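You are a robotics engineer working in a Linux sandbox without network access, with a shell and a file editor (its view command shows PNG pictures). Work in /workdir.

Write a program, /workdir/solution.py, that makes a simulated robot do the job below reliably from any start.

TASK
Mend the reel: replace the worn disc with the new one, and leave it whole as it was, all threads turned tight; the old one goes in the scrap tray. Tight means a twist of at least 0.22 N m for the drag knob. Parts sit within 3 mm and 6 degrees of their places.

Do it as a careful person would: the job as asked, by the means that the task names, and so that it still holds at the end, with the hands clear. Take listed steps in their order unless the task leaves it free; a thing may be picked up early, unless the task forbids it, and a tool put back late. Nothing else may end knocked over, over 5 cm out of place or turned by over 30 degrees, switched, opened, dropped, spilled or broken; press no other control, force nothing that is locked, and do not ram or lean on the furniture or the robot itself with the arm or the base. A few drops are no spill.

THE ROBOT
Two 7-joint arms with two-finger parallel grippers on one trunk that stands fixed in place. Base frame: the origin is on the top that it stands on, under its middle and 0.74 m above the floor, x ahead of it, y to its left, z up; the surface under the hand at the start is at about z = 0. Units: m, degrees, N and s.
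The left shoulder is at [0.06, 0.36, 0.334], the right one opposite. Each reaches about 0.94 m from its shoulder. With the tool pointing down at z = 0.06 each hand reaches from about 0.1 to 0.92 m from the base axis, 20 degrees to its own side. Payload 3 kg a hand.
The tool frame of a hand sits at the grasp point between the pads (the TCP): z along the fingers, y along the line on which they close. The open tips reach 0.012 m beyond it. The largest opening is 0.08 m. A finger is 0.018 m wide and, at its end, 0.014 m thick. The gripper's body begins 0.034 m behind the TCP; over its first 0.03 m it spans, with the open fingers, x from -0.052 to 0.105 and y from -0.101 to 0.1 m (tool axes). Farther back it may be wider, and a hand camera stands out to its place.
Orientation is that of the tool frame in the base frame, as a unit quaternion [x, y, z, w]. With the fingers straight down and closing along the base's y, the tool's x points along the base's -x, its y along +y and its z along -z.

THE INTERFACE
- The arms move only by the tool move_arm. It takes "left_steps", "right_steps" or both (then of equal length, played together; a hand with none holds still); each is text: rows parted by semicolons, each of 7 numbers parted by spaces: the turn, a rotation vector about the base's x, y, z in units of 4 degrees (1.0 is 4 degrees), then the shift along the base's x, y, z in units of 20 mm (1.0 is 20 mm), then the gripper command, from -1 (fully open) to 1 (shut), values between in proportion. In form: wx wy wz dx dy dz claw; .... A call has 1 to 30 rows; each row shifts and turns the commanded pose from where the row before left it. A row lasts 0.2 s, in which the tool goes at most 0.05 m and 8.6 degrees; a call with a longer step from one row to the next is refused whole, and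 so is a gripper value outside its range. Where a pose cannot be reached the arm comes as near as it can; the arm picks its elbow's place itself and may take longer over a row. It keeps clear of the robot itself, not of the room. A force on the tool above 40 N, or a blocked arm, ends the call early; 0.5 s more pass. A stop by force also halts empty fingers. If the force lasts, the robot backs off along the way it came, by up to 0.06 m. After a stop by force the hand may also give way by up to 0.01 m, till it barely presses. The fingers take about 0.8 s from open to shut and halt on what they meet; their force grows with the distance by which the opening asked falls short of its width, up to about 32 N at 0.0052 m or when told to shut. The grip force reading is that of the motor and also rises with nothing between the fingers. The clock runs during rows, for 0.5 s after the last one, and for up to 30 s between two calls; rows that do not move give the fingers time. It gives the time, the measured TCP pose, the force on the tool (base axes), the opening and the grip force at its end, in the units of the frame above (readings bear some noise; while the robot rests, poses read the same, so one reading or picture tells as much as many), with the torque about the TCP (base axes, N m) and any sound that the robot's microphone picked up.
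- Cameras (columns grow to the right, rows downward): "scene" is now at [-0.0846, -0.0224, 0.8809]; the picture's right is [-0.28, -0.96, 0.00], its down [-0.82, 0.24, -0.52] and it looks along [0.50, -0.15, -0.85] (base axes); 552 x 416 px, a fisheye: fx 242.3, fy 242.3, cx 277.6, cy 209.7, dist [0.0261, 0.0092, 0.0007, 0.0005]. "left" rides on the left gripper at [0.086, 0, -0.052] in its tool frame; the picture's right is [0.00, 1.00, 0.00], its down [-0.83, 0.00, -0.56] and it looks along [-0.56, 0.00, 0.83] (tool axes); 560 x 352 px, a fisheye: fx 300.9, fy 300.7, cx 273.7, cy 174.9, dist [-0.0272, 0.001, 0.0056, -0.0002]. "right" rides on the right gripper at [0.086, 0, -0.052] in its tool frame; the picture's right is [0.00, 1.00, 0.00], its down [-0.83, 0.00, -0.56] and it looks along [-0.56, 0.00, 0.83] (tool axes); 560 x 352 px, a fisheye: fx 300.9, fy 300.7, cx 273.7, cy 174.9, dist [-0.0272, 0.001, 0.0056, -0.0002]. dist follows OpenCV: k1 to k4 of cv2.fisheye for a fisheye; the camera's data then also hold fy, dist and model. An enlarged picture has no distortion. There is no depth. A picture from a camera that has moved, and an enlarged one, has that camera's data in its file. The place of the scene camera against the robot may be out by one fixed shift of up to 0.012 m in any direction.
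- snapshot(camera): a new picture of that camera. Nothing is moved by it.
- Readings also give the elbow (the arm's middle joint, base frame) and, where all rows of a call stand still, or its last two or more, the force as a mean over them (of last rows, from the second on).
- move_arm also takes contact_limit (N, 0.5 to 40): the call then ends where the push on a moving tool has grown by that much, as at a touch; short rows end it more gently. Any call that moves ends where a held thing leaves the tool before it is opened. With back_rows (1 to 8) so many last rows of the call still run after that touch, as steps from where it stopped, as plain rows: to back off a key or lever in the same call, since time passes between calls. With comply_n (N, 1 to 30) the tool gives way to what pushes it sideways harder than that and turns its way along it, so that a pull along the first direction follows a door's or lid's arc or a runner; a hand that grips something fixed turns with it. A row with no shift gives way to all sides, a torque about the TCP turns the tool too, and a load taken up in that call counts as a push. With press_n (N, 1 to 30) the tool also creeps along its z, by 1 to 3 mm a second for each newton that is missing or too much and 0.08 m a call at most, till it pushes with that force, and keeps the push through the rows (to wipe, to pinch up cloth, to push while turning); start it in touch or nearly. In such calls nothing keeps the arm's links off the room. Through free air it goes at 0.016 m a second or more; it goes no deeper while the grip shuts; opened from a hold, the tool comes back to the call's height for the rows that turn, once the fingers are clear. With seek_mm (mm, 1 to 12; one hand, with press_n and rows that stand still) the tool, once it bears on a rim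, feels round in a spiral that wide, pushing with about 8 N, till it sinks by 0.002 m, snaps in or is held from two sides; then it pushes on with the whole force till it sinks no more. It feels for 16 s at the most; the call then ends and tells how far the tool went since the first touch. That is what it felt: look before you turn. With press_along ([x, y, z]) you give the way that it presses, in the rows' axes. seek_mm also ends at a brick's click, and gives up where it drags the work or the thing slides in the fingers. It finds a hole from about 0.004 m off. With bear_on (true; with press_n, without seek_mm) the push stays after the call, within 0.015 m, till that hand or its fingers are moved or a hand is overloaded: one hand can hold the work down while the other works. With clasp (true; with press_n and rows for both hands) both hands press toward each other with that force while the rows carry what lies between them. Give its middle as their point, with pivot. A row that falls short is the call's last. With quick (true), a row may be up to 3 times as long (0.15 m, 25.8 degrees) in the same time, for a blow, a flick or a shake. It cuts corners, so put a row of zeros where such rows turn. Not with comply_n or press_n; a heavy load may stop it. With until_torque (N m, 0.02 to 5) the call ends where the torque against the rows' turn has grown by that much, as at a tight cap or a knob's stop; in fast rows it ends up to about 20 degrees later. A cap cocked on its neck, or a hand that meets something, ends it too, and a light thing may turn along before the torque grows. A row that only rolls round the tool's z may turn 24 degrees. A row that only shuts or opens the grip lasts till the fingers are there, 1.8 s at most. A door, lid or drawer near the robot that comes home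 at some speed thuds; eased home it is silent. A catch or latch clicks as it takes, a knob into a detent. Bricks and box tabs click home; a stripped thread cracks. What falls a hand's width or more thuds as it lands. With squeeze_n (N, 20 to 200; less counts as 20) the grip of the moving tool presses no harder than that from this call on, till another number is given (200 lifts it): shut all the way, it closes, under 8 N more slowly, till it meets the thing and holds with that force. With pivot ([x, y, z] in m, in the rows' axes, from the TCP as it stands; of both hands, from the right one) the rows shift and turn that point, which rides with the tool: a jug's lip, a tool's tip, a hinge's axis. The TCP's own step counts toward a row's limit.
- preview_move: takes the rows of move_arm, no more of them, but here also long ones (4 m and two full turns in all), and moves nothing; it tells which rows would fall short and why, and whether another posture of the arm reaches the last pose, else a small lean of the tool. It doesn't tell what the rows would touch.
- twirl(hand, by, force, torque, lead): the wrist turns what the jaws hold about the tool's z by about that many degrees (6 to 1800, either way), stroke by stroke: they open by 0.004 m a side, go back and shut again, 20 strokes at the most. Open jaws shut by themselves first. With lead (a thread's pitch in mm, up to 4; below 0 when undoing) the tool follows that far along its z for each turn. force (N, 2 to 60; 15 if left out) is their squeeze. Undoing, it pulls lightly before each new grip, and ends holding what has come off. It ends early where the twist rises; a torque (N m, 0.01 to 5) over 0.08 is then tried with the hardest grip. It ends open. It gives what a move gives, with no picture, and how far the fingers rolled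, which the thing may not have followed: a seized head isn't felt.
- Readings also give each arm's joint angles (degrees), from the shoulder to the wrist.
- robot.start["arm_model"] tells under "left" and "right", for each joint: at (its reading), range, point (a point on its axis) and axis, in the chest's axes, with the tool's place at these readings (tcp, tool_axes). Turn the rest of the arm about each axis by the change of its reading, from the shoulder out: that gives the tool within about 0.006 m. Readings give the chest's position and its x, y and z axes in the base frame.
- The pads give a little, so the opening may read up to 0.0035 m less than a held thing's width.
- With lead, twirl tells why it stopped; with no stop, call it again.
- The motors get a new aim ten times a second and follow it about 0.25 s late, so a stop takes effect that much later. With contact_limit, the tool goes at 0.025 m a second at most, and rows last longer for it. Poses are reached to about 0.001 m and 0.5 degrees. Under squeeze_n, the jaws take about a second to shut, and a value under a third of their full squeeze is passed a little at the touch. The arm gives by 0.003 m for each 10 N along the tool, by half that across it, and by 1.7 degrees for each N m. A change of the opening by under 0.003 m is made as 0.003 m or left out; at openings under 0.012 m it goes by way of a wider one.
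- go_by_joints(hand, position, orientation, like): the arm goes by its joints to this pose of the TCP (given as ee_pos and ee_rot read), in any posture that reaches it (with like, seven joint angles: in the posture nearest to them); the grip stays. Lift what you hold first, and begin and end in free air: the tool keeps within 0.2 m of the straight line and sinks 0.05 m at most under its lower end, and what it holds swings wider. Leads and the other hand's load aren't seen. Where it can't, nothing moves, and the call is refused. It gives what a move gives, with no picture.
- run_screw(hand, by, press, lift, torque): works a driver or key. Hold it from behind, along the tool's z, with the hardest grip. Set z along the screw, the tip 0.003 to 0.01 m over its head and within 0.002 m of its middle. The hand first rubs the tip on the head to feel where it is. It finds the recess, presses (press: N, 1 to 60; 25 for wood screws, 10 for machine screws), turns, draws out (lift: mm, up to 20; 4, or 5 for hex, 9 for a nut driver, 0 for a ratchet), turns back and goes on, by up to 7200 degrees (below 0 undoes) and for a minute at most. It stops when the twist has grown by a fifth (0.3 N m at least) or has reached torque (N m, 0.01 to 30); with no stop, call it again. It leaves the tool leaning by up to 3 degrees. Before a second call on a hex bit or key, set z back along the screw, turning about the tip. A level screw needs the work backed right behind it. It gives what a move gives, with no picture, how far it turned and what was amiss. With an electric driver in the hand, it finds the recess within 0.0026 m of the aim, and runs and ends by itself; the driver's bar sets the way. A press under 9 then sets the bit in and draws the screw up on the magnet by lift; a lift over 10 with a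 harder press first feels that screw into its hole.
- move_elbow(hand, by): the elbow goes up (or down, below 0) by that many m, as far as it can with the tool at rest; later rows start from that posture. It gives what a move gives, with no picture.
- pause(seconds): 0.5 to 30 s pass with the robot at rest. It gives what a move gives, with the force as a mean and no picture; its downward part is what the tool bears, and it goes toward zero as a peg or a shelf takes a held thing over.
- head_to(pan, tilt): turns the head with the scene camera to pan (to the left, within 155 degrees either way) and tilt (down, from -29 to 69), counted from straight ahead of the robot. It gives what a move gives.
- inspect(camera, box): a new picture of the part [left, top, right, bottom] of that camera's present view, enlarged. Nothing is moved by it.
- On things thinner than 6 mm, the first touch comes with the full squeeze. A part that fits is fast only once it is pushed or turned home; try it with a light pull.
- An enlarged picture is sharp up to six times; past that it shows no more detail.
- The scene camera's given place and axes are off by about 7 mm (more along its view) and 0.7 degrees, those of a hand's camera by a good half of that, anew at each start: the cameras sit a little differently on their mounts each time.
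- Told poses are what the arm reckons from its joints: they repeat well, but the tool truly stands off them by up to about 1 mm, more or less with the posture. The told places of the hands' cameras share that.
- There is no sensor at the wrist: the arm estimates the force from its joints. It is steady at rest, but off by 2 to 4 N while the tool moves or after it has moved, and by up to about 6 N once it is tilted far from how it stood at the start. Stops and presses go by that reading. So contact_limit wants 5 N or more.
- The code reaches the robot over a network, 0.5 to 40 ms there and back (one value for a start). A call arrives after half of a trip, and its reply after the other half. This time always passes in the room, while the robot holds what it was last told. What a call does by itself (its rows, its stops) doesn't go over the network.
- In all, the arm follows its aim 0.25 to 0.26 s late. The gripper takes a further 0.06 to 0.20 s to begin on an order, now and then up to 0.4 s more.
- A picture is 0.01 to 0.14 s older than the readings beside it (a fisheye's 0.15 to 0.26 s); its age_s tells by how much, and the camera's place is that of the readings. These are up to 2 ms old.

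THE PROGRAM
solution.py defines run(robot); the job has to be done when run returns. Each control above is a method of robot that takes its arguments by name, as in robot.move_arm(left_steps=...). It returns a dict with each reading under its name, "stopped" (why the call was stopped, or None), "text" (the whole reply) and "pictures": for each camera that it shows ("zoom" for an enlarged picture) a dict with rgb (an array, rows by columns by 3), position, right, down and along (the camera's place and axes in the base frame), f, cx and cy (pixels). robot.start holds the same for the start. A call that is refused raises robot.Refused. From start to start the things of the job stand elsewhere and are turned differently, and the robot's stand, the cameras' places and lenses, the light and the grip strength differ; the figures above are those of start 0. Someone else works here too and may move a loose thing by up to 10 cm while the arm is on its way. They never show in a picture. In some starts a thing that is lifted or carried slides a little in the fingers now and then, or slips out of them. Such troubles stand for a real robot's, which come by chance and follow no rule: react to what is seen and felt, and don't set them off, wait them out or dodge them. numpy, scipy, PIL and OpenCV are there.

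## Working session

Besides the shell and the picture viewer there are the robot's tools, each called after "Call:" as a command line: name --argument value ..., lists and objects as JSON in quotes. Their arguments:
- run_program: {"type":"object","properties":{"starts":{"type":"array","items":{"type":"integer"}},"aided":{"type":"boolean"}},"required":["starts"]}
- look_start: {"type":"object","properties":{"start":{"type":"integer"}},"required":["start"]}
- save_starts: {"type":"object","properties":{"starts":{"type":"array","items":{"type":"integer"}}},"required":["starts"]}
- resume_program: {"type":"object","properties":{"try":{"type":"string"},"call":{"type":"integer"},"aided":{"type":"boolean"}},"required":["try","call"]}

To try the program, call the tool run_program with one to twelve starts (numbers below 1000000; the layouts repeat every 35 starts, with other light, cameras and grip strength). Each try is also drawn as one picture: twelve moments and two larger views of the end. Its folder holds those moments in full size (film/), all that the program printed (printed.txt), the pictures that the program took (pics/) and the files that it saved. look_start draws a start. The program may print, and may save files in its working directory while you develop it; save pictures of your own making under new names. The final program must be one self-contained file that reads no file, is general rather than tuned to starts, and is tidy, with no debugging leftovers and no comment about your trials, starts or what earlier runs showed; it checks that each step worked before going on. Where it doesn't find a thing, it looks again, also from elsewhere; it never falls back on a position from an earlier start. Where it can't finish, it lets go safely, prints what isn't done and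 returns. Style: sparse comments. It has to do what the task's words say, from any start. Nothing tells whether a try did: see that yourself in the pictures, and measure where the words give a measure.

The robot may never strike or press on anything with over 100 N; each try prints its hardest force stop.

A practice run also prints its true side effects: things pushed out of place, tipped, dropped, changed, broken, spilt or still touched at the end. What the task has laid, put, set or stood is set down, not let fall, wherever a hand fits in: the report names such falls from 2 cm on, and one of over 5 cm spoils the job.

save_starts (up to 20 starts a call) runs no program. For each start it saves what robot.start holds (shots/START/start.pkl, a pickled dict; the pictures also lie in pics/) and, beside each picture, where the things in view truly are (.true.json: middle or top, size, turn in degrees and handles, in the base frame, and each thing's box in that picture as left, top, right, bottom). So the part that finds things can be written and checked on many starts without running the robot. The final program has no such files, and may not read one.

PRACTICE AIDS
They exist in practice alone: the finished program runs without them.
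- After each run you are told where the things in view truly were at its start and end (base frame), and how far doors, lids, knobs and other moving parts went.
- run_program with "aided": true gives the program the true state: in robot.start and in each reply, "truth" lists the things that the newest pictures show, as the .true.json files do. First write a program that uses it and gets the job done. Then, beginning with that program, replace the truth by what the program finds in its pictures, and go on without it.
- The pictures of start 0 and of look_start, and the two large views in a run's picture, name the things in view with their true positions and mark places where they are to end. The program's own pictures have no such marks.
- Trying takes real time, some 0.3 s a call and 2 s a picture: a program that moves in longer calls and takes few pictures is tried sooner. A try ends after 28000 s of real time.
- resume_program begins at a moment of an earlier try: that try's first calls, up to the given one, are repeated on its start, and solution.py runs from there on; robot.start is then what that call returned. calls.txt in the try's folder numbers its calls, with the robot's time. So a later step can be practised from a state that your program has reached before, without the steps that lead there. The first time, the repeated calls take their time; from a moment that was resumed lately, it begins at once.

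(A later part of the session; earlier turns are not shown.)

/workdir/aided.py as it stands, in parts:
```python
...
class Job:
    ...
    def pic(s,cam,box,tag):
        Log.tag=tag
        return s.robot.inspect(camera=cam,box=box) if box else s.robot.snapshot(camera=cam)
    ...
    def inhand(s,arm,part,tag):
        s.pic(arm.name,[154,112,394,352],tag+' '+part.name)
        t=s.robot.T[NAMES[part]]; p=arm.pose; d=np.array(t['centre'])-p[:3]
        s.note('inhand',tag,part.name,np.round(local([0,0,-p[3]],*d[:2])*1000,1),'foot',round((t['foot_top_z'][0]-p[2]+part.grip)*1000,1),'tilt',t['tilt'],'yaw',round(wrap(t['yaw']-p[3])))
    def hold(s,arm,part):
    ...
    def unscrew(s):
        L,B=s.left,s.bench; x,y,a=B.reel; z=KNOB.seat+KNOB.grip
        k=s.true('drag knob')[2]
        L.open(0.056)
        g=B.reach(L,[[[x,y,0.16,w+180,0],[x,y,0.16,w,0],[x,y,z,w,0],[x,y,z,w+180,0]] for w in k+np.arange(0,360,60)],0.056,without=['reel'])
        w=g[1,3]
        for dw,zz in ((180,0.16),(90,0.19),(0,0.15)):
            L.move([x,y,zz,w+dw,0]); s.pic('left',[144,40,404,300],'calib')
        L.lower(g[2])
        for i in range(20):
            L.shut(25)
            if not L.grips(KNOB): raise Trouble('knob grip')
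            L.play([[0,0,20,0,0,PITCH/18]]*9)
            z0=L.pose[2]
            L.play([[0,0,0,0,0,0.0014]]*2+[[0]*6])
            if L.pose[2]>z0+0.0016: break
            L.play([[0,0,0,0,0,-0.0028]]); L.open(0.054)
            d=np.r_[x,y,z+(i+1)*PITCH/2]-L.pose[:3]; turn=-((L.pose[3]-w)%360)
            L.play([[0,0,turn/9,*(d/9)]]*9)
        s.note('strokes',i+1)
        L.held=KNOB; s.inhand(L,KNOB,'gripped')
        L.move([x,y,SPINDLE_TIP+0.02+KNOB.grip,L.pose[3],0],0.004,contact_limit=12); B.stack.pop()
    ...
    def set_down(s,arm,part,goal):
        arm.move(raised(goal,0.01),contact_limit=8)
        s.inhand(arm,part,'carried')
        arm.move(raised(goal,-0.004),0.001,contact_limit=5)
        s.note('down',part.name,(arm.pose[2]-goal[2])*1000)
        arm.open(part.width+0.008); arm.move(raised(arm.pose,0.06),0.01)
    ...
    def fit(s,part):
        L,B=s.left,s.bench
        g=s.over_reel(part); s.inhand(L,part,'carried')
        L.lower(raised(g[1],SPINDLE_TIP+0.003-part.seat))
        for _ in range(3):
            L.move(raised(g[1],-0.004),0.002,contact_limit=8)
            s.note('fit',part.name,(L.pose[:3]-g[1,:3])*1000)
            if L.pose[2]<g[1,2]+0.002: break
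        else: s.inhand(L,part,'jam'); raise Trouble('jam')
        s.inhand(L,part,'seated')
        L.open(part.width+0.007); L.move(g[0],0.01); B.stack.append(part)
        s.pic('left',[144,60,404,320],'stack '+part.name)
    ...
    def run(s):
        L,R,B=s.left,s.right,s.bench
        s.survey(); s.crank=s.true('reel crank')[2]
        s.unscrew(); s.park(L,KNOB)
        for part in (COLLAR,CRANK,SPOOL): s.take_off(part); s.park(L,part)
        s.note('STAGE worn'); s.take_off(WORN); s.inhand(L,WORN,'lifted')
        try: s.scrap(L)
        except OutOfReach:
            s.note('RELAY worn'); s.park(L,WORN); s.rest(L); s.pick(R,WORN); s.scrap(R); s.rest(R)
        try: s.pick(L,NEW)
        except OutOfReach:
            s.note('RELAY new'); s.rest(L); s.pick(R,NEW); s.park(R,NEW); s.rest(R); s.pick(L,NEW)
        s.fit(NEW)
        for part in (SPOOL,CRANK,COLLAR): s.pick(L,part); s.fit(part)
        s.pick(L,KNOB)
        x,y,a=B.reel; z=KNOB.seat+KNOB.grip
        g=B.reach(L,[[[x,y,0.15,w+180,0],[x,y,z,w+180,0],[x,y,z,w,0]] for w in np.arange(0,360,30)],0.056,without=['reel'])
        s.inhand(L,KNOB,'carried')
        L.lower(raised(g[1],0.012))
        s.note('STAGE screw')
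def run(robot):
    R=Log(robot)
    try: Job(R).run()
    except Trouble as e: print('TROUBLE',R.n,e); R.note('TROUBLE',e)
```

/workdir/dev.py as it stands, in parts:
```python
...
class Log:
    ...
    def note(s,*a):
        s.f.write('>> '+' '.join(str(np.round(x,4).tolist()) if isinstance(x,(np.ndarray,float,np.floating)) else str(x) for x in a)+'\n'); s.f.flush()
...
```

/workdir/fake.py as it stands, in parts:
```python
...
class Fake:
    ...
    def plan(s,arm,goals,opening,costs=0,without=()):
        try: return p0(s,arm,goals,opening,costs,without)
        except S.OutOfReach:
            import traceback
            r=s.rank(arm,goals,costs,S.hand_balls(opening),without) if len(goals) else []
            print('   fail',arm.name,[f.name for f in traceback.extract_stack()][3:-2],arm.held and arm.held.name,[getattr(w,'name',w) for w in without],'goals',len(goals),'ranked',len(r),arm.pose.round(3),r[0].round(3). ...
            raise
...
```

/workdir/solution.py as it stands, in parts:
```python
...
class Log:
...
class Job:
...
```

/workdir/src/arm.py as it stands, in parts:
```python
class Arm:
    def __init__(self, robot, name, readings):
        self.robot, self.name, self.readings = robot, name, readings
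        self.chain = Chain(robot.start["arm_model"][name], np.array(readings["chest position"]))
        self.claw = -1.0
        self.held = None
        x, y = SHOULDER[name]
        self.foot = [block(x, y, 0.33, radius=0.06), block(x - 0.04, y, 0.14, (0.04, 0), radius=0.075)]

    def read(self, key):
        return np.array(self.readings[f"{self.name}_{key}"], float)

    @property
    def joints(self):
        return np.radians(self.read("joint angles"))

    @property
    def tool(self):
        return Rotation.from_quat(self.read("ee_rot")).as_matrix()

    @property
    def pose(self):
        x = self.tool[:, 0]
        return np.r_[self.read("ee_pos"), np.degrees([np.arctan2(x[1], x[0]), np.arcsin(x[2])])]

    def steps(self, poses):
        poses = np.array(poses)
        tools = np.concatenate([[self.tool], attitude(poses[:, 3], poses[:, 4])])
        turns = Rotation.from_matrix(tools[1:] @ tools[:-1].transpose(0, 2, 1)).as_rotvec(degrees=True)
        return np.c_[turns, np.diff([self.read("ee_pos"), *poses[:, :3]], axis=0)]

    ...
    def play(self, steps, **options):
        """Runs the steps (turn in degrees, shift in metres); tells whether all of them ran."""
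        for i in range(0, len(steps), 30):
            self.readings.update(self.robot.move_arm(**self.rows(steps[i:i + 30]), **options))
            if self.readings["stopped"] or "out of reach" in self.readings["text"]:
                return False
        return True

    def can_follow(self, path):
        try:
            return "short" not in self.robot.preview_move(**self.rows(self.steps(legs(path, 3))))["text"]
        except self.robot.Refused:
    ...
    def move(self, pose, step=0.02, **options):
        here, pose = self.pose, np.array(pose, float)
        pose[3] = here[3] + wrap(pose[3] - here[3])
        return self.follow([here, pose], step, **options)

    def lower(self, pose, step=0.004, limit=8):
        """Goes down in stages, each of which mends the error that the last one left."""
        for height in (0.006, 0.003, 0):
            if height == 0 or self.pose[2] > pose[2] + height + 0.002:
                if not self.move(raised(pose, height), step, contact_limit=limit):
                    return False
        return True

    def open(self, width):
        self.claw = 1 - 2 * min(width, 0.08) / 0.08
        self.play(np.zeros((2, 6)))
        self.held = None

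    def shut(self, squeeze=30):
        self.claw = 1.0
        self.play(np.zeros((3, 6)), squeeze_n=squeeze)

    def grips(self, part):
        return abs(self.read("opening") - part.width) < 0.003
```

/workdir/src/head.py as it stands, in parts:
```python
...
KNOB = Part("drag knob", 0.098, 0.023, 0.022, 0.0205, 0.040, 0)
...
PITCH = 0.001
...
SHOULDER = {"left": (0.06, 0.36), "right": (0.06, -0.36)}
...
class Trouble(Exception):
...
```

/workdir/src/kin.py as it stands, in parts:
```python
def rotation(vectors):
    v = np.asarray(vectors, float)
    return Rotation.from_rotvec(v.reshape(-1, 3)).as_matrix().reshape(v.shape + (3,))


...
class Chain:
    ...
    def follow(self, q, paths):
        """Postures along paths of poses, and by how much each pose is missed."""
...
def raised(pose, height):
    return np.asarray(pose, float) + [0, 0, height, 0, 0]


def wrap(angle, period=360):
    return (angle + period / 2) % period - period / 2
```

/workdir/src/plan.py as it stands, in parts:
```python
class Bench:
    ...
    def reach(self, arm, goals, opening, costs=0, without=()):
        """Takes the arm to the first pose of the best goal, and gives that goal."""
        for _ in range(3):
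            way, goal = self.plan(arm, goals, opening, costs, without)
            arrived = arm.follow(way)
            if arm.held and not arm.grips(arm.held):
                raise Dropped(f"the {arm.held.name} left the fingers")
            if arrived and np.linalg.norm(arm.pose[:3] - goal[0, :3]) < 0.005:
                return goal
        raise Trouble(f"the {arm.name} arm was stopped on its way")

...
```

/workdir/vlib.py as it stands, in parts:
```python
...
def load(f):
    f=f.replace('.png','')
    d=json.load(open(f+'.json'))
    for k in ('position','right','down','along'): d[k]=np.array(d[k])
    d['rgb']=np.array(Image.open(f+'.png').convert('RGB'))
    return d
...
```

View /workdir/runs/009_start1/film.png

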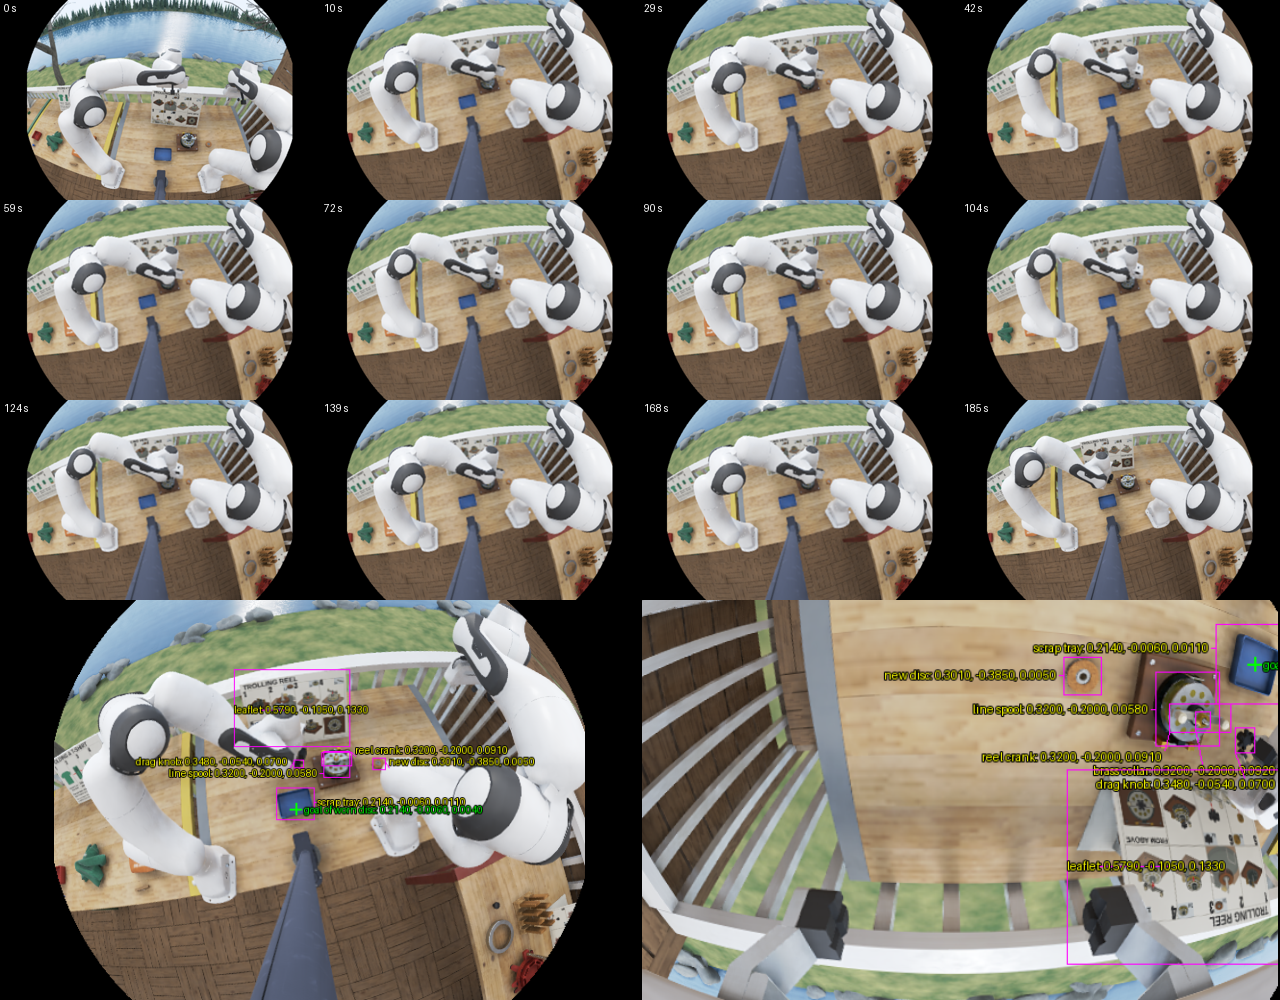

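```bash
cd /workdir && grep -v TRUTH runs/009_start1/log.txt | sed -n 28,104p | cut -c1-150 | sed 's/move_ l //; s/squeeze_n=25//'
```

```text
#28 3r t36.5 [0.3197 -0.1995 0.12] [150.2 0.1 0.1] F[0.0 -2.6 -4.2] Tz0.01 o0.0398 g21.6 
#29 1r t37.9 [0.3197 -0.1995 0.12] [150.1 0.1 0.1] F[-0.3 -0.2 0.2] Tz0.08 o0.0398 g21.6 
#30 2r t39.8 [0.32 -0.2 0.1204] [150.1 0.1 0.1] F[0.9 0.5 0.7] Tz0.07 o0.0538 g0.0 
#31 9r t42.1 [0.3201 -0.1999 0.1199] [-30.6 -0.2 0.1] F[0.4 1.6 0.4] Tz0.13 o0.0538 g0.0 
#32 3r  t43.9 [0.3197 -0.1998 0.1199] [-30.1 -0.2 0.1] F[0.1 1.9 0.1] Tz0.16 o0.0398 g21.9 
#33 9r t46.2 [0.3197 -0.1997 0.1203] [149.9 -0.3 -0.1] F[-0.5 -0.2 0.7] Tz0.09 o0.0398 g21.2 
#34 3r t47.3 [0.3197 -0.1997 0.1203] [149.9 -0.3 -0.1] F[1.0 -3.1 -6.2] Tz0.09 o0.0398 g21.0 
#35 1r t48.1 [0.3197 -0.1997 0.1203] [149.9 -0.3 -0.1] F[-0.1 0.0 0.4] Tz0.09 o0.0398 g21.7 
#36 2r t49.2 [0.3197 -0.1998 0.1203] [149.9 -0.3 -0.1] F[0.2 -0.1 0.4] Tz0.05 o0.0538 g0.0 
#37 9r t51.5 [0.3208 -0.1997 0.1209] [-30.5 0.3 0.1] F[-0.1 0.1 0.3] Tz0.14 o0.0538 g0.0 
#38 3r  t53.4 [0.3205 -0.2 0.1208] [-29.9 0.1 0.1] F[0.0 0.3 0.6] Tz0.0 o0.0398 g21.9 
#39 9r t55.8 [0.3195 -0.1995 0.1215] [150.2 0.1 0.2] F[-2.2 2.0 1.2] Tz-0.01 o0.0398 g22.4 
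#40 3r t56.9 [0.3195 -0.1995 0.1215] [150.2 0.0 0.1] F[-1.1 -0.9 -5.5] Tz0.02 o0.0398 g22.1 
#41 1r t57.6 [0.3195 -0.1995 0.1215] [150.2 0.0 0.1] F[-2.6 2.1 1.2] Tz0.03 o0.0398 g21.9 
#42 2r t58.7 [0.3202 -0.1996 0.1215] [150.0 0.0 0.1] F[0.6 0.0 0.5] Tz0.03 o0.0538 g0.1 
#43 9r t61.1 [0.3196 -0.1999 0.1202] [-30.3 0.1 -0.0] F[0.5 1.4 0.6] Tz0.11 o0.0538 g0.0 
#44 3r  t63.0 [0.3199 -0.1999 0.1203] [-29.9 0.1 -0.0] F[-0.1 0.9 0.7] Tz0.09 o0.0398 g21.7 
#45 9r t66.1 [0.3198 -0.1998 0.1207] [150.1 -0.0 -0.1] F[0.4 -0.2 -2.9] Tz0.12 o0.0398 g21.7 
#46 3r t67.2 [0.3198 -0.1998 0.1207] [150.1 0.0 0.0] F[1.2 -1.5 -7.5] Tz0.12 o0.0398 g21.4 
#47 1r t67.9 [0.3198 -0.1998 0.1207] [150.1 0.0 0.0] F[0.4 0.4 -3.7] Tz0.12 o0.0398 g21.1 
#48 2r t69.8 [0.3198 -0.1997 0.1215] [150.1 0.0 0.0] F[-0.4 0.8 -0.3] Tz0.09 o0.0538 g0.1 
#49 9r t72.1 [0.3199 -0.2 0.1208] [-30.5 0.3 0.1] F[-0.4 0.2 -0.2] Tz-0.01 o0.0538 g0.1 
#50 3r  t74.1 [0.3202 -0.1998 0.1206] [-30.0 0.1 0.1] F[-0.3 0.6 0.5] Tz0.01 o0.0398 g21.3 
#51 9r t76.4 [0.3197 -0.1995 0.121] [150.2 0.1 -0.0] F[-1.2 1.7 0.8] Tz0.12 o0.0398 g21.3 
#52 3r t77.5 [0.3197 -0.1995 0.1211] [150.1 0.1 -0.0] F[-0.8 -0.1 -6.6] Tz0.16 o0.0398 g21.1 
#53 1r t78.2 [0.3197 -0.1995 0.121] [150.1 0.1 -0.0] F[0.4 1.5 0.1] Tz0.16 o0.0398 g21.8 
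#54 2r t79.4 [0.32 -0.1996 0.1213] [150.1 0.1 -0.0] F[1.3 0.9 0.1] Tz0.11 o0.0538 g0.0 
#55 9r t81.7 [0.3203 -0.1998 0.1213] [-30.5 -0.2 0.2] F[0.6 0.4 0.4] Tz0.03 o0.0538 g0.1 
#56 3r  t83.6 [0.3201 -0.1997 0.1212] [-30.4 -0.2 0.2] F[0.1 0.4 0.7] Tz0.15 o0.0398 g21.9 
#57 9r t86.7 [0.3198 -0.1996 0.1217] [149.9 -0.2 0.1] F[0.3 -0.2 0.6] Tz0.18 o0.0398 g21.4 
#58 3r t87.8 [0.3198 -0.1996 0.1217] [149.9 -0.1 0.0] F[1.6 -2.9 -6.2] Tz0.16 o0.0398 g22.3 
#59 1r t88.6 [0.3198 -0.1996 0.1217] [149.9 -0.1 0.0] F[0.7 -0.8 -2.8] Tz0.15 o0.0398 g21.6 
#60 2r t90.5 [0.3199 -0.1998 0.122] [149.9 -0.1 0.0] F[0.5 1.3 0.9] Tz0.15 o0.0538 g0.1 
#61 9r t92.8 [0.3207 -0.1997 0.1223] [-30.5 0.0 0.0] F[1.0 1.1 0.9] Tz0.18 o0.0538 g0.0 
#62 3r  t94.7 [0.3202 -0.1998 0.1222] [-30.1 0.0 0.0] F[-0.1 0.7 0.8] Tz0.08 o0.0398 g21.3 
#63 9r t97.8 [0.3196 -0.1996 0.1227] [150.0 0.0 0.0] F[0.6 0.8 -1.4] Tz0.0 o0.0398 g21.7 
#64 3r t98.9 [0.3196 -0.1996 0.1227] [150.0 0.0 0.0] F[1.8 -1.9 -7.9] Tz0.01 o0.0398 g21.6 
#65 1r t99.6 [0.3196 -0.1996 0.1227] [150.0 0.1 -0.0] F[1.0 0.2 -4.4] Tz0.01 o0.0398 g22.0 
#66 2r t101.5 [0.3198 -0.1999 0.1231] [150.0 0.1 -0.0] F[0.7 0.8 -0.7] Tz0.04 o0.0538 g0.0 
#67 9r t103.8 [0.3207 -0.1991 0.1223] [-30.4 -0.2 0.1] F[0.0 0.5 0.6] Tz0.11 o0.0538 g0.0 
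#68 3r  t105.6 [0.3204 -0.1999 0.1224] [-30.0 -0.3 -0.1] F[0.2 -0.2 0.1] Tz-0.03 o0.0398 g22.2 
#69 9r t107.9 [0.3198 -0.1995 0.1226] [150.0 -0.1 0.0] F[-1.4 1.2 0.4] Tz-0.04 o0.0398 g22.3 
#70 3r t109.0 [0.3198 -0.1995 0.1226] [150.0 -0.1 0.0] F[1.4 -1.8 -4.4] Tz-0.05 o0.0398 g21.7 
#71 1r t110.5 [0.3198 -0.1995 0.1226] [149.7 -0.1 0.0] F[-0.7 1.0 -1.2] Tz0.0 o0.0398 g21.9 
#72 2r t112.6 [0.3203 -0.1997 0.1229] [149.7 -0.1 0.0] F[0.4 0.8 0.2] Tz0.03 o0.0538 g0.1 
#73 9r t114.9 [0.3204 -0.1999 0.1236] [-30.0 0.1 0.2] F[-0.6 1.6 0.5] Tz0.07 o0.0538 g0.1 
#74 3r  t116.8 [0.3203 -0.2 0.1236] [-29.9 0.1 0.2] F[-0.4 1.4 0.6] Tz0.11 o0.0398 g21.8 
#75 9r t119.2 [0.3196 -0.1996 0.1239] [150.7 0.2 0.2] F[-2.2 2.1 -0.1] Tz-0.04 o0.0398 g21.6 
#76 3r t120.3 [0.3196 -0.1996 0.124] [150.7 0.2 0.2] F[-1.7 -0.2 -6.0] Tz-0.04 o0.0398 g21.3 
#77 1r t121.0 [0.3196 -0.1996 0.1239] [150.7 0.2 0.2] F[-3.0 2.7 0.3] Tz-0.04 o0.0398 g21.6 
#78 2r t122.2 [0.3199 -0.1996 0.1239] [150.2 0.0 0.1] F[-0.2 1.3 0.0] Tz0.1 o0.0538 g0.0 
#79 9r t124.5 [0.3206 -0.1995 0.1243] [-30.3 -0.2 0.1] F[0.4 0.5 -0.1] Tz0.09 o0.0538 g0.1 
#80 3r  t126.2 [0.3204 -0.1999 0.1244] [-30.0 -0.2 0.1] F[0.7 0.3 0.7] Tz0.0 o0.0398 g21.9 
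#81 9r t128.5 [0.3195 -0.1996 0.1247] [150.1 -0.1 0.0] F[-0.3 1.0 0.0] Tz0.08 o0.0398 g21.5 
#82 3r t129.7 [0.3195 -0.1996 0.1248] [150.0 -0.1 0.0] F[1.1 -2.0 -6.7] Tz0.07 o0.0398 g21.3 
#83 1r t130.4 [0.3195 -0.1996 0.1248] [149.9 -0.1 0.0] F[0.1 1.3 -0.4] Tz0.03 o0.0398 g21.3 
#84 2r t131.5 [0.3195 -0.1996 0.1247] [149.9 -0.1 0.0] F[0.4 0.6 0.0] Tz0.08 o0.0538 g0.0 
#85 9r t133.8 [0.3219 -0.1992 0.1242] [-30.3 -0.1 0.3] F[0.5 0.6 1.4] Tz0.07 o0.0538 g0.0 
#86 3r  t135.8 [0.3205 -0.2001 0.1244] [-29.9 0.1 0.2] F[0.8 -4.1 0.1] Tz0.11 o0.0398 g21.5 
#87 9r t138.1 [0.3193 -0.1994 0.125] [150.5 0.2 0.2] F[-4.5 3.2 2.1] Tz0.1 o0.0398 g21.2 
#88 3r t139.2 [0.3193 -0.1993 0.125] [150.5 0.2 0.2] F[-3.2 0.4 -4.3] Tz0.11 o0.0398 g21.4 
#89 1r t139.9 [0.3193 -0.1994 0.125] [150.5 0.2 0.2] F[-4.7 3.5 2.3] Tz0.11 o0.0398 g21.7 
#90 2r t141.5 [0.3193 -0.1993 0.1249] [150.7 0.1 0.2] F[0.6 0.1 0.8] Tz0.01 o0.0538 g0.1 
#91 9r t143.8 [0.3224 -0.2001 0.1251] [-30.9 -0.2 0.4] F[0.6 0.3 0.7] Tz0.08 o0.0538 g0.1 
#92 3r  t145.7 [0.322 -0.2008 0.1253] [-30.7 -0.2 0.4] F[0.3 0.3 0.7] Tz0.1 o0.0396 g21.6 
#93 9r t148.1 [0.3183 -0.199 0.1255] [149.6 0.4 0.2] F[-8.2 7.6 1.3] Tz0.04 o0.0396 g20.8 
#94 3r t149.2 [0.3185 -0.1991 0.1263] [149.5 0.5 0.1] F[-7.7 7.0 -1.6] Tz0.1 o0.0396 g20.5 
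#95 1r t149.9 [0.3187 -0.1991 0.1256] [149.5 0.4 0.2] F[-8.6 8.3 1.3] Tz0.09 o0.0396 g21.5 
#96 2r t151.7 [0.3186 -0.1991 0.1256] [149.8 0.4 0.2] F[0.5 0.6 -0.2] Tz0.07 o0.0536 g0.1 
#97 9r t154.0 [0.3232 -0.2016 0.1255] [-31.0 0.1 0.2] F[0.3 0.1 0.2] Tz0.03 o0.0536 g0.1 
#98 3r  t155.7 [0.3232 -0.2015 0.1254] [-30.4 0.1 0.2] F[0.1 0.4 0.1] Tz0.12 o0.0393 g21.7 
#99 9r t158.0 [0.3183 -0.1988 0.1258] [149.5 0.8 0.6] F[-13.0 15.3 5.8] Tz0.27 o0.0393 g22.2 
#100 3r t159.2 [0.3189 -0.199 0.1266] [149.5 0.8 0.4] F[-11.1 9.8 0.1] Tz0.25 o0.0393 g21.7 
#101 1r t159.9 [0.319 -0.1992 0.1268] [149.6 0.6 0.4] F[-11.3 12.7 6.2] Tz0.26 o0.0393 g21.4 
#102 2r t161.6 [0.3188 -0.1991 0.1268] [149.7 0.6 0.5] F[0.2 0.7 0.3] Tz-0.01 o0.0545 g0.1 
#103 9r t163.9 [0.3238 -0.2023 0.1252] [-30.6 0.0 0.0] F[0.6 -0.3 0.6] Tz0.06 o0.0545 g0.1 
#104 3r  t165.8 [0.3245 -0.2024 0.1251] [-30.3 0.0 0.0] F[0.5 -0.3 0.5] Tz-0.01 o0.0396 g21.9 
```

```bash
cd /workdir && sed -n 95,104p runs/009_start1/calls.txt | cut -c1-400; python3 - <<'E'
import pickle
d=pickle.load(open('runs/009_start1/p0016.pkl','rb')); print(d['last']['left_joint angles'])
d=pickle.load(open('runs/009_start1/p0113.pkl','rb')); print(d['last']['left_joint angles'])
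E
```

```text
95 149.9 s move_arm
96 151.7 s move_arm
97 154.0 s move_arm
98 155.7 s move_arm
99 158.0 s move_arm
100 159.2 s move_arm
101 159.9 s move_arm
102 161.6 s move_arm
103 163.9 s move_arm
104 165.8 s move_arm
[19.4, 37.2, 49.8, 110.4, -37.5, 49.9, -121.0]
[33.1, 31.5, 32.0, 112.1, -24.5, 43.9, -46.7]
```

```bash
cd /workdir
python3 - <<'E'
import re
s=open('src/arm.py').read()
s=s.replace('''        self.held = None
        x, y = SHOULDER[name]''','''        self.held = None
        self.aim, self.aim_tool = self.read("ee_pos"), self.tool
        x, y = SHOULDER[name]''')
s=s.replace('''        x = self.tool[:, 0]
        return np.r_[self.read("ee_pos"), np''','''        """The commanded pose, from which all rows count."""
        x = self.aim_tool[:, 0]
        return np.r_[self.aim, np''')
s=s.replace('''    def steps(self, poses):''','''    @property
    def height(self):
        return self.read("ee_pos")[2]

    def steps(self, poses):''')
s=s.replace('np.concatenate([[self.tool], attitude','np.concatenate([[self.aim_tool], attitude').replace('np.diff([self.read("ee_pos"), *poses','np.diff([self.aim, *poses')
s=s.replace('''            if self.readings["stopped"] or "out of reach" in self.readings["text"]:
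                return False
        return True
''','''            if self.readings["stopped"] or "out of reach" in self.readings["text"]:
                self.aim, self.aim_tool = self.read("ee_pos"), self.tool
                return False
        for step in np.array(steps):
            self.aim, self.aim_tool = self.aim + step[3:], rotation(np.radians(step[:3])) @ self.aim_tool
        return True
''')
s=s.replace('''        """Goes down in stages, each of which mends the error that the last one left."""
        for height in (0.006, 0.003, 0):
            if height == 0 or self.pose[2] > pose[2] + height + 0.002:
                if not self.move(raised(pose, height), step, contact_limit=limit):
                    return False
        return True
''','''        here = self.pose
        pose = np.r_[pose[:3], here[3] + wrap(pose[3] - here[3]), pose[4]]
        return self.follow([here, raised(pose, 0.8 * (here[2] - pose[2])), pose], step, contact_limit=limit)
''')
open('src/arm.py','w').write(s)
s=open('src/plan.py').read()
s=s.replace('np.linalg.norm(arm.pose[:3] - goal[0, :3])','np.linalg.norm(arm.read("ee_pos") - goal[0, :3])')
open('src/plan.py','w').write(s)
s=open('aided.py').read()
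a=s.index('        g=B.reach(L,[[[x,y,0.16,w+180,0]'); b=s.index("        s.note('strokes'")
s=s[:a]+'''        g=B.reach(L,[[[x,y,0.16,w+240,0],[x,y,0.16,w,0],[x,y,z,w,0],[x,y,z,w+240,0]] for w in k+np.arange(0,360,60)],0.056,without=['reel'])
        w=g[1,3]
        for dw,zz in ((240,0.16),(120,0.19),(0,0.15)):
            L.move([x,y,zz,w+dw,0]); s.pic('left',[144,40,404,300],'calib')
        L.lower(g[2])
        for i in range(16):
            L.shut(25)
            if not L.grips(KNOB): raise Trouble('knob grip')
            if i==0:
                for _ in range(10): L.play([[0,0,2.4,0,0,PITCH/150],[0]*6,[0]*6])
            L.play([[0,0,24,0,0,PITCH/15]]*(9 if i==0 else 10)+[[0,0,0,0,0,0.0015]]*2)
            if L.height>L.aim[2]-0.001: break
            L.play([[0,0,0,0,0,-0.003]]); L.open(0.054)
            L.play([[0,0,-24,0,0,0]]*10)
'''.replace('24,','23.99,')+s[b:]
s=s.replace("p=arm.pose; d=","p=np.r_[arm.read('ee_pos'),arm.pose[3:]]; d=").replace("'yaw',round(wrap(t['yaw']-p[3])))","'yaw',round(wrap(t['yaw']-p[3])),'err',np.round((p[:3]-arm.aim)*1000,1))")
s=s.replace("(arm.pose[2]-goal[2])*1000","(arm.height-goal[2])*1000").replace("(L.pose[:3]-g[1,:3])*1000","(L.read('ee_pos')-g[1,:3])*1000").replace("if L.pose[2]<g[1,2]+0.002","if L.height<g[1,2]+0.002")
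a=s.index('        g=B.reach(L,[[[x,y,0.15,w+180,0]'); b=s.index("def run(robot)")
s=s[:a]+'''        g=B.reach(L,[[[x,y,0.15,w+240,0],[x,y,z,w+240,0],[x,y,z,w,0]] for w in np.arange(0,360,30)],0.056,without=['reel'])
        s.inhand(L,KNOB,'carried')
        L.lower(raised(g[1],0.012))
        s.note('STAGE screw')
        L.move(g[1],0.001,contact_limit=5); s.inhand(L,KNOB,'seated')
        L.move(np.r_[x,y,L.height-0.001,g[1,3:]])
        for i in range(11):
            if i<8: ok=L.play([[0,0,-23.99,0,0,-PITCH/15]]*10,until_torque=0.25)
            else: ok=L.play([[0,0,-8,0,0,-PITCH/45]]*30,until_torque=0.15)
            if not ok: break
            L.open(0.054); L.play([[0,0,23.99,0,0,0]]*10); L.shut(25)
        L.play([[0]*6]*3); L.open(0.054); L.play([[0]*6]*3)
        L.move(raised(L.pose,0.05)); s.pic('left',[144,40,404,300],'done')
'''+s[b:]
open('aided.py','w').write(s)
E
cat > build.sh <<'E'
#!/bin/sh
cd /workdir && cat src/head.py src/kin.py src/arm.py src/plan.py dev.py aided.py > solution.py && python3 -c "import solution"
E
chmod +x build.sh; ./build.sh && python3 fake.py 1
```

```text
1 ok 6 382 []
```

Call:
run_program --starts '[1]' --aided true

```text
start 1: the program ran to its end; ended at 121 s after 76 calls; force stops 1, the hardest at 45 N; side effects: none; picture: runs/010_start1/film.png
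truly, at the start (base frame, m): new disc middle [0.301, -0.385, 0.005], turned 143.0 degrees; line spool middle [0.32, -0.2, 0.058], turned -90.0 degrees; reel crank middle [0.32, -0.2, 0.091], turned -90.0 degrees; brass collar middle [0.32, -0.2, 0.092], turned -90.0 degrees; drag knob middle [0.32, -0.2, 0.109], turned -90.0 degrees; scrap top [0.214, -0.006, 0.004], turned -91.0 degrees; leaflet middle [0.579, -0.105, 0.133], turned -95.0 degrees
truly, at the end (base frame, m): new disc middle [0.301, -0.385, 0.005], turned 143.0 degrees; line spool middle [0.32, -0.2, 0.058], turned -90.0 degrees; reel crank middle [0.32, -0.2, 0.091], turned -90.0 degrees; brass collar middle [0.32, -0.2, 0.093], turned -90.0 degrees; drag knob middle [0.32, -0.2, 0.115], turned -89.0 degrees; scrap top [0.214, -0.006, 0.004], turned -91.0 degrees; scrap tray middle [0.214, -0.006, 0.011], turned -91.0 degrees; leaflet middle [0.579, -0.105, 0.133], turned -95.0 degrees
TROUBLE 76 the drag knob left the fingers
```

```bash
cd /workdir; grep '^>>' runs/010_start1/log.txt | cut -c1-200
```

```text
>> strokes 9
>> inhand gripped drag knob [-1.3, 0.2] foot -2.8 tilt 0 yaw 121 err [-1.0, 0.8, -0.2]
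>> inhand lifted drag knob [-1.2, 0.1] foot -2.9 tilt 0 yaw 121 err [0.0, 0.0, 0.0]
>> TROUBLE the drag knob left the fingers
```

```bash
cd /workdir && sed -n '19,46p' runs/010_start1/log.txt | cut -c1-200| sed 's/move_ l //; s/squeeze_n=25//'; echo; tail -24 runs/010_start1/log.txt | cut -c1-400| sed 's/move_ l //; s/squeeze_n=25//'
```

```text
#17 11r contact_limit=8 t22.1 [0.3202 -0.2004 0.1192] [-89.7 0.0 -0.2] F[1.4 0.2 1.5] Tz0.13 o0.0559 g0.1 
#18 3r  t23.9 [0.32 -0.2004 0.1192] [-90.0 0.0 -0.2] F[0.6 1.1 2.3] Tz0.07 o0.0398 g22.0 
#19 3r t25.0 [0.3201 -0.2004 0.1192] [-87.6 0.0 -0.2] F[0.7 1.6 1.6] Tz-0.02 o0.0398 g21.6 
      TRUTH drag knob [0.32, -0.2, 0.109] y-87.0 t0
#20 3r t26.1 [0.3201 -0.2004 0.1192] [-85.2 0.0 -0.2] F[1.0 0.4 0.7] Tz-0.11 o0.0398 g21.6 
      TRUTH drag knob [0.32, -0.2, 0.109] y-85.0 t0
#21 3r t27.2 [0.3201 -0.2004 0.1192] [-83.1 0.0 -0.2] F[0.1 0.5 0.9] Tz0.01 o0.0398 g22.1 
      TRUTH drag knob [0.32, -0.2, 0.109] y-83.0 t0
#22 3r t28.4 [0.3202 -0.2004 0.1192] [-80.5 0.0 -0.2] F[0.6 0.3 1.2] Tz-0.01 o0.0398 g21.4 
      TRUTH drag knob [0.32, -0.2, 0.109] y-80.0 t0
#23 3r t29.5 [0.3202 -0.2004 0.1192] [-78.0 0.0 -0.2] F[0.8 -1.1 0.4] Tz0.09 o0.0398 g21.8 
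      TRUTH drag knob [0.32, -0.2, 0.109] y-78.0 t0
#24 3r t30.6 [0.3202 -0.2004 0.1192] [-75.5 0.0 -0.2] F[0.1 0.9 1.0] Tz0.1 o0.0398 g22.3 
      TRUTH drag knob [0.32, -0.2, 0.109] y-75.0 t0
#25 3r t31.7 [0.3202 -0.2004 0.1192] [-73.3 0.0 -0.2] F[0.5 1.9 0.3] Tz0.11 o0.0398 g21.6 
      TRUTH drag knob [0.32, -0.2, 0.109] y-73.0 t0
#26 3r t32.9 [0.3203 -0.2004 0.1192] [-70.9 0.0 -0.2] F[0.6 0.5 0.0] Tz0.0 o0.0398 g22.0 
      TRUTH drag knob [0.32, -0.2, 0.109] y-71.0 t0
#27 3r t34.0 [0.3203 -0.2004 0.1192] [-68.4 -0.1 -0.1] F[0.5 -0.5 1.1] Tz-0.06 o0.0398 g21.8 
      TRUTH drag knob [0.32, -0.2, 0.109] y-68.0 t0
#28 3r t35.1 [0.3203 -0.2004 0.1192] [-66.2 -0.0 -0.3] F[0.9 1.8 1.8] Tz0.05 o0.0398 g21.4 
      TRUTH drag knob [0.32, -0.2, 0.109] y-66.0 t0
#29 11r t37.8 [0.3191 -0.1993 0.1195] [150.2 -0.0 -0.1] F[-1.4 4.2 -5.2] Tz0.1 o0.0398 g21.2 
      TRUTH brass collar [0.32, -0.2, 0.093] y-90.0 t0; drag knob [0.32, -0.2, 0.11] y150.0 t0
#30 1r t38.6 [0.319 -0.1994 0.1195] [150.2 -0.0 -0.1] F[-2.7 7.5 1.5] Tz0.09 o0.0398 g22.0 
#31 2r t40.5 [0.319 -0.1993 0.1195] [150.5 -0.1 -0.1] F[-0.1 1.3 0.5] Tz0.1 o0.0538 g0.0 
      TRUTH drag knob [0.32, -0.2, 0.11] y151.0 t0
#32 10r t43.0 [0.3202 -0.2005 0.1196] [-90.4 0.2 0.2] F[0.2 0.4 0.3] Tz0.15 o0.0538 g0.0 

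      TRUTH drag knob [0.32, -0.2, 0.114] y152.0 t0
#62 10r t102.6 [0.3201 -0.2002 0.1255] [-90.3 0.0 0.2] F[0.1 -0.3 0.2] Tz0.13 o0.0538 g0.1 
#63 3r  t104.5 [0.3201 -0.2003 0.1254] [-89.9 0.1 0.1] F[-0.2 -0.1 -0.4] Tz0.09 o0.0398 g21.8 
#64 12r t107.4 [0.3193 -0.1994 0.1258] [150.1 0.1 0.1] F[0.0 2.3 -5.2] Tz0.11 o0.0398 g21.5 
      TRUTH drag knob [0.32, -0.2, 0.115] y31.0 t0
#65 1r t108.1 [0.3193 -0.1994 0.1258] [150.0 0.2 0.2] F[-1.3 5.1 0.6] Tz0.11 o0.0398 g21.7 
#66 2r t109.7 [0.3193 -0.1994 0.1258] [150.1 0.2 0.2] F[1.9 0.3 0.2] Tz-0.02 o0.0538 g0.1 
#67 10r t112.2 [0.3196 -0.201 0.127] [-90.6 -0.1 0.1] F[1.2 0.3 -0.8] Tz0.17 o0.0538 g0.1 
#68 3r  t113.9 [0.32 -0.2007 0.1267] [-90.0 -0.1 0.1] F[0.9 0.0 -0.3] Tz0.09 o0.0398 g21.6 
#69 12r t116.9 [0.319 -0.1992 0.1273] [150.2 0.1 0.3] F[-0.4 3.5 -5.7] Tz-0.06 o0.0398 g21.4 
      TRUTH drag knob [0.32, -0.2, 0.115] y-89.0 t0
>> strokes 9
#70 inspect camera=left box=[154, 112, 394, 352] 
>> inhand gripped drag knob [-1.3, 0.2] foot -2.8 tilt 0 yaw 121 err [-1.0, 0.8, -0.2]
#71 6r contact_limit=12 t118.0 [0.319 -0.1993 0.1274] [150.1 0.3 0.5] F[-3.1 8.6 0.2] Tz-0.08 o0.0398 g21.3 stopped in row 3 (left hand): the force on the tool changed by as much as was asked; the commanded pose now lies on the row's line as far along as the tool got
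#72 inspect camera=left box=[154, 112, 394, 352] 
>> inhand lifted drag knob [-1.2, 0.1] foot -2.9 tilt 0 yaw 121 err [0.0, 0.0, 0.0]
#73 preview_move 12r every row is in reach
#74 16r t119.4 [0.3191 -0.1992 0.1324] [150.5 0.3 -0.1] F[-1.4 3.5 -4.4] Tz-0.03 o0.0393 g20.8 stops so far: 1 the hardest at 45 N | stopped in row 2 (left hand): the force on the tool passed its limit at 45 N (the readings are from after the stop); the commanded pose is now the measured one
      TRUTH drag knob [0.32, -0.2, 0.115] y-90.0 t0
#75 preview_move 12r every row is in reach
#76 16r t121.2 [0.3193 -0.199 0.1789] [150.5 0.4 -0.1] F[0.7 0.1 0.9] Tz0.0 o0.0092 g0.1 stops so far: 1 the hardest at 45 N | stopped in row 3 (left hand): the held thing left the tool; the commanded pose is now the measured one
      TRUTH drag knob [0.32, -0.2, 0.115] y-89.0 t0
>> TROUBLE the drag knob left the fingers
```

```bash
cd /workdir && grep -v TRUTH runs/010_start1/log.txt | sed -n '32,63p' | cut -c1-200| sed 's/move_ l //; s/squeeze_n=25//' | awk '{print $1,$2,$4,$5,$6,$10,$11,$12,$14}'
```

```text
#32 10r [0.3202 -0.2005 0.1196] F[0.2 0.4 0.3] o0.0538
#33 3r [0.32 -0.2004 0.1194] F[0.1 0.6 0.6] o0.0398
#34 12r [0.3193 -0.1993 0.1199] F[-1.3 1.6 -7.3] o0.0398
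#35 1r [0.3193 -0.1993 0.1199] F[-2.7 5.4 -0.8] o0.0398
#36 2r [0.3193 -0.1993 0.1199] F[0.1 0.7 0.0] o0.0538
#37 10r [0.3202 -0.2005 0.1206] F[0.5 0.7 -0.7] o0.0538
#38 3r [0.3198 -0.2004 0.1205] F[0.2 0.5 0.4] o0.0398
#39 12r [0.3191 -0.1995 0.1208] F[-0.3 3.0 -4.7] o0.0398
#40 1r [0.3191 -0.1995 0.1208] F[-2.3 6.7 1.2] o0.0398
#41 2r [0.3191 -0.1995 0.1208] F[0.6 1.3 1.2] o0.0538
#42 10r [0.3201 -0.2005 0.1216] F[1.0 0.4 0.5] o0.0538
#43 3r [0.3201 -0.2004 0.1213] F[0.7 0.8 0.9] o0.0398
#44 12r [0.3193 -0.1996 0.1219] F[-0.2 3.2 -6.3] o0.0398
#45 1r [0.3193 -0.1996 0.1219] F[-1.8 6.3 -0.5] o0.0398
#46 2r [0.3193 -0.1996 0.1218] F[1.2 0.7 0.7] o0.0538
#47 10r [0.3199 -0.2002 0.123] F[0.6 0.0 1.2] o0.0538
#48 3r [0.32 -0.2002 0.1229] F[1.1 0.5 1.2] o0.0398
#49 12r [0.3194 -0.1995 0.1234] F[-1.2 3.9 -4.9] o0.0398
#50 1r [0.3194 -0.1995 0.1234] F[-2.7 6.6 0.8] o0.0398
#51 2r [0.3194 -0.1995 0.1234] F[-0.1 1.0 -0.4] o0.0536
#52 10r [0.3203 -0.2002 0.1232] F[-0.5 0.7 0.4] o0.0536
#53 3r [0.3201 -0.2001 0.123] F[-0.7 0.8 0.4] o0.0398
#54 12r [0.3198 -0.1997 0.1236] F[-1.5 3.3 -5.0] o0.0398
#55 1r [0.3198 -0.1997 0.1236] F[-2.6 5.8 0.8] o0.0398
#56 2r [0.3197 -0.1997 0.1235] F[0.1 0.8 0.7] o0.0536
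#57 10r [0.32 -0.2 0.1244] F[1.2 0.5 0.5] o0.0536
#58 3r [0.3198 -0.2008 0.1243] F[0.7 1.3 0.9] o0.0398
#59 12r [0.3192 -0.1993 0.1251] F[-1.4 3.2 -6.5] o0.0398
#60 1r [0.3192 -0.1993 0.1251] F[-2.5 6.3 -0.4] o0.0398
#61 2r [0.3191 -0.1993 0.125] F[0.1 0.9 0.0] o0.0538
#62 10r [0.3201 -0.2002 0.1255] F[0.1 -0.3 0.2] o0.0538
#63 3r [0.3201 -0.2003 0.1254] F[-0.2 -0.1 -0.4] o0.0398
```

```bash
cd /workdir && cat > probe.py <<'E'
def run(robot):
    R=Log(robot); J=Job(R); L=J.left; B=J.bench
    def rep(t): R.note(t,np.round((L.read('ee_pos')-L.aim)*1000,1),L.read('ft_force'))
    x,y=0.32,-0.2
    L.open(0.054); L.move([x,y,0.3,150,0],0.04); L.move([x,y,0.17,150,0],0.04); rep('arrive')
    for i in range(3):
        L.play([[0,0,-23.99,0,0,0]]*10); rep('back')
        L.play([[0,0,23.99,0,0,0]]*10); rep('fwd')
    for i in range(3):
        L.play([[0,0,-23.99,0,0,0]]*10); rep('back'); L.open(0.04)
        L.play([[0,0,23.99,0,0,PITCH/15]]*10); rep('fwd pitch,open'); L.open(0.054)
    for i in range(5):
        L.play([[0,0,0,0,0,0.0015]]*2); rep('up'); L.play([[0,0,0,0,0,-0.003]]); rep('down')
    for i in range(8):
        L.play([[0,0,0,0.0003,0,0]]); rep('x.3')
    for i in range(4):
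        L.play([[0,0,0,0,0,0]]); rep('still')
    for i in range(8):
        L.play([[0,0,0,0,0,-0.0003]]); rep('z.3')
    print(L.readings['text'])
E
./build.sh; cat probe.py >> solution.py
```

```text
(no output)
```

Call:
run_program --starts '[1]' --aided true

```text
start 1: the program ran to its end; ended at 65 s after 51 calls; force stops 0; side effects: none; picture: runs/011_start1/film.png
truly, at the start (base frame, m): new disc middle [0.301, -0.385, 0.005], turned 143.0 degrees; line spool middle [0.32, -0.2, 0.058], turned -90.0 degrees; reel crank middle [0.32, -0.2, 0.091], turned -90.0 degrees; brass collar middle [0.32, -0.2, 0.092], turned -90.0 degrees; drag knob middle [0.32, -0.2, 0.109], turned -90.0 degrees; scrap top [0.214, -0.006, 0.004], turned -91.0 degrees; leaflet middle [0.579, -0.105, 0.133], turned -95.0 degrees
truly, at the end (base frame, m): new disc middle [0.301, -0.385, 0.005], turned 143.0 degrees; line spool middle [0.32, -0.2, 0.058], turned -90.0 degrees; reel crank middle [0.32, -0.2, 0.091], turned -90.0 degrees; brass collar middle [0.32, -0.2, 0.092], turned -90.0 degrees; drag knob middle [0.32, -0.2, 0.109], turned -90.0 degrees; scrap top [0.214, -0.006, 0.004], turned -91.0 degrees; scrap tray middle [0.214, -0.006, 0.011], turned -91.0 degrees; leaflet middle [0.579, -0.105, 0.133], turned -95.0 degrees
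time_s: 64.9
left_ee_pos: [0.3223, -0.2001, 0.1698]
left_ee_rot: [0.26, 0.966, -0.001, 0.0]
left_ft_force: [0.7, 1.7, 0.9]
left_ft_torque: [-0.24, -0.03, 0.13]
left_opening: 0.0541
left_gripper_force: 0.0
left_joint angles: [45.5, 24.9, 20.6, 111.6, -11.9, 45.5, 42.6]
left_elbow: [0.1821, 0.195, 0.588]
right_ee_pos: [0.4427, -0.4701, 0.401]
right_ee_rot: [0.0, 1.0, 0.0, 0.0]
right_ft_force: [-1.1, -0.3, -0.2]
right_ft_torque: [0.03, -0.09, 0.02]
right_opening: 0.08
right_gripper_force: 0.0
right_joint angles: [-14.7, -28.8, -1.1, 137.2, -0.6, 71.7, -15.6]
right_elbow: [-0.0179, -0.341, 0.6511]
left joints allow a turn about the tool's z of: [280.0, -80.0]
chest position: [0.0001, 0.0, 0.3341]
chest axes: [[1.0, 0.0, 0.0], [0.0, 1.0, 0.0], [0.0, 0.0, 1.0]]
head pan, tilt: [2.9, 45.1]
```

```bash
cd /workdir; grep '^>>' runs/011_start1/log.txt | cut -c4-200 | sed 's/, / /g' | paste - -
```

```text
arrive [0.1 0.0 0.1] [-0.1 0.5 0.1]	back [0.6 0.7 0.0] [0.7 0.3 -0.6]
fwd [0.2 0.5 -0.1] [-0.1 1.0 0.0]	back [0.4 0.2 0.0] [0.6 0.3 0.3]
fwd [0.3 0.1 -0.5] [-0.3 0.1 1.0]	back [0.3 0.0 0.2] [-0.4 1.7 0.0]
fwd [0.8 0.3 0.4] [1.4 0.2 0.6]	back [0.2 0.5 -0.1] [1.0 0.6 0.3]
fwd pitch,open [0.2 -0.2 0.0] [-0.1 0.6 0.1]	back [0.3 0.0 0.0] [0.3 0.8 0.0]
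fwd pitch,open [0.2 -0.1 0.1] [0.4 0.0 1.1]	back [-0.6 -0.3 0.8] [-0.3 0.0 0.9]
fwd pitch,open [0.0 -0.2 1.4] [-0.5 0.4 0.3]	up [-0.1 0.1 0.4] [-0.3 0.6 -0.1]
down [-0.2 0.3 1.2] [-0.4 0.0 0.6]	up [-0.1 0.4 0.6] [0.3 0.3 0.3]
down [-0.1 0.3 1.1] [0.4 0.7 0.5]	up [-0.1 0.1 0.4] [0.3 0.5 0.3]
down [0.1 0.1 0.5] [0.5 0.7 0.8]	up [-0.1 -0.1 1.2] [0.3 1.0 0.0]
down [0.0 0.0 1.0] [0.0 0.5 1.2]	up [-0.3 0.2 0.6] [0.2 0.6 0.8]
down [0.0 -0.2 0.4] [0.4 1.4 0.8]	x.3 [-0.3 -0.3 0.5] [0.4 1.3 0.9]
x.3 [0.3 0.1 0.6] [0.5 1.1 0.6]	x.3 [-0.1 0.0 0.6] [0.3 1.0 0.7]
x.3 [-0.3 0.0 0.6] [0.3 1.0 0.6]	x.3 [-0.3 -0.1 0.7] [0.6 0.9 0.7]
x.3 [0.1 0.2 0.4] [0.1 1.3 0.6]	x.3 [-0.2 0.2 0.5] [0.3 1.3 0.6]
x.3 [-0.5 0.2 0.5] [0.3 1.2 0.6]	still [-0.5 0.2 0.5] [0.2 1.1 0.5]
still [-0.5 0.2 0.5] [0.3 1.2 0.4]	still [-0.5 0.2 0.5] [0.2 1.1 0.5]
still [-0.5 0.2 0.5] [0.2 1.1 0.6]	z.3 [-0.5 0.2 0.8] [0.2 1.2 0.5]
z.3 [-0.5 0.2 1.1] [0.1 1.2 0.6]	z.3 [0.1 0.0 0.8] [0.7 1.7 0.7]
z.3 [-0.2 0.0 1.1] [0.7 1.6 0.6]	z.3 [0.1 0.1 0.2] [0.7 1.4 0.7]
z.3 [0.1 0.1 0.6] [0.8 1.4 0.7]	z.3 [0.1 0.1 0.9] [0.8 1.4 0.6]
z.3 [-0.1 -0.1 0.2] [0.7 1.7 0.9]	
```

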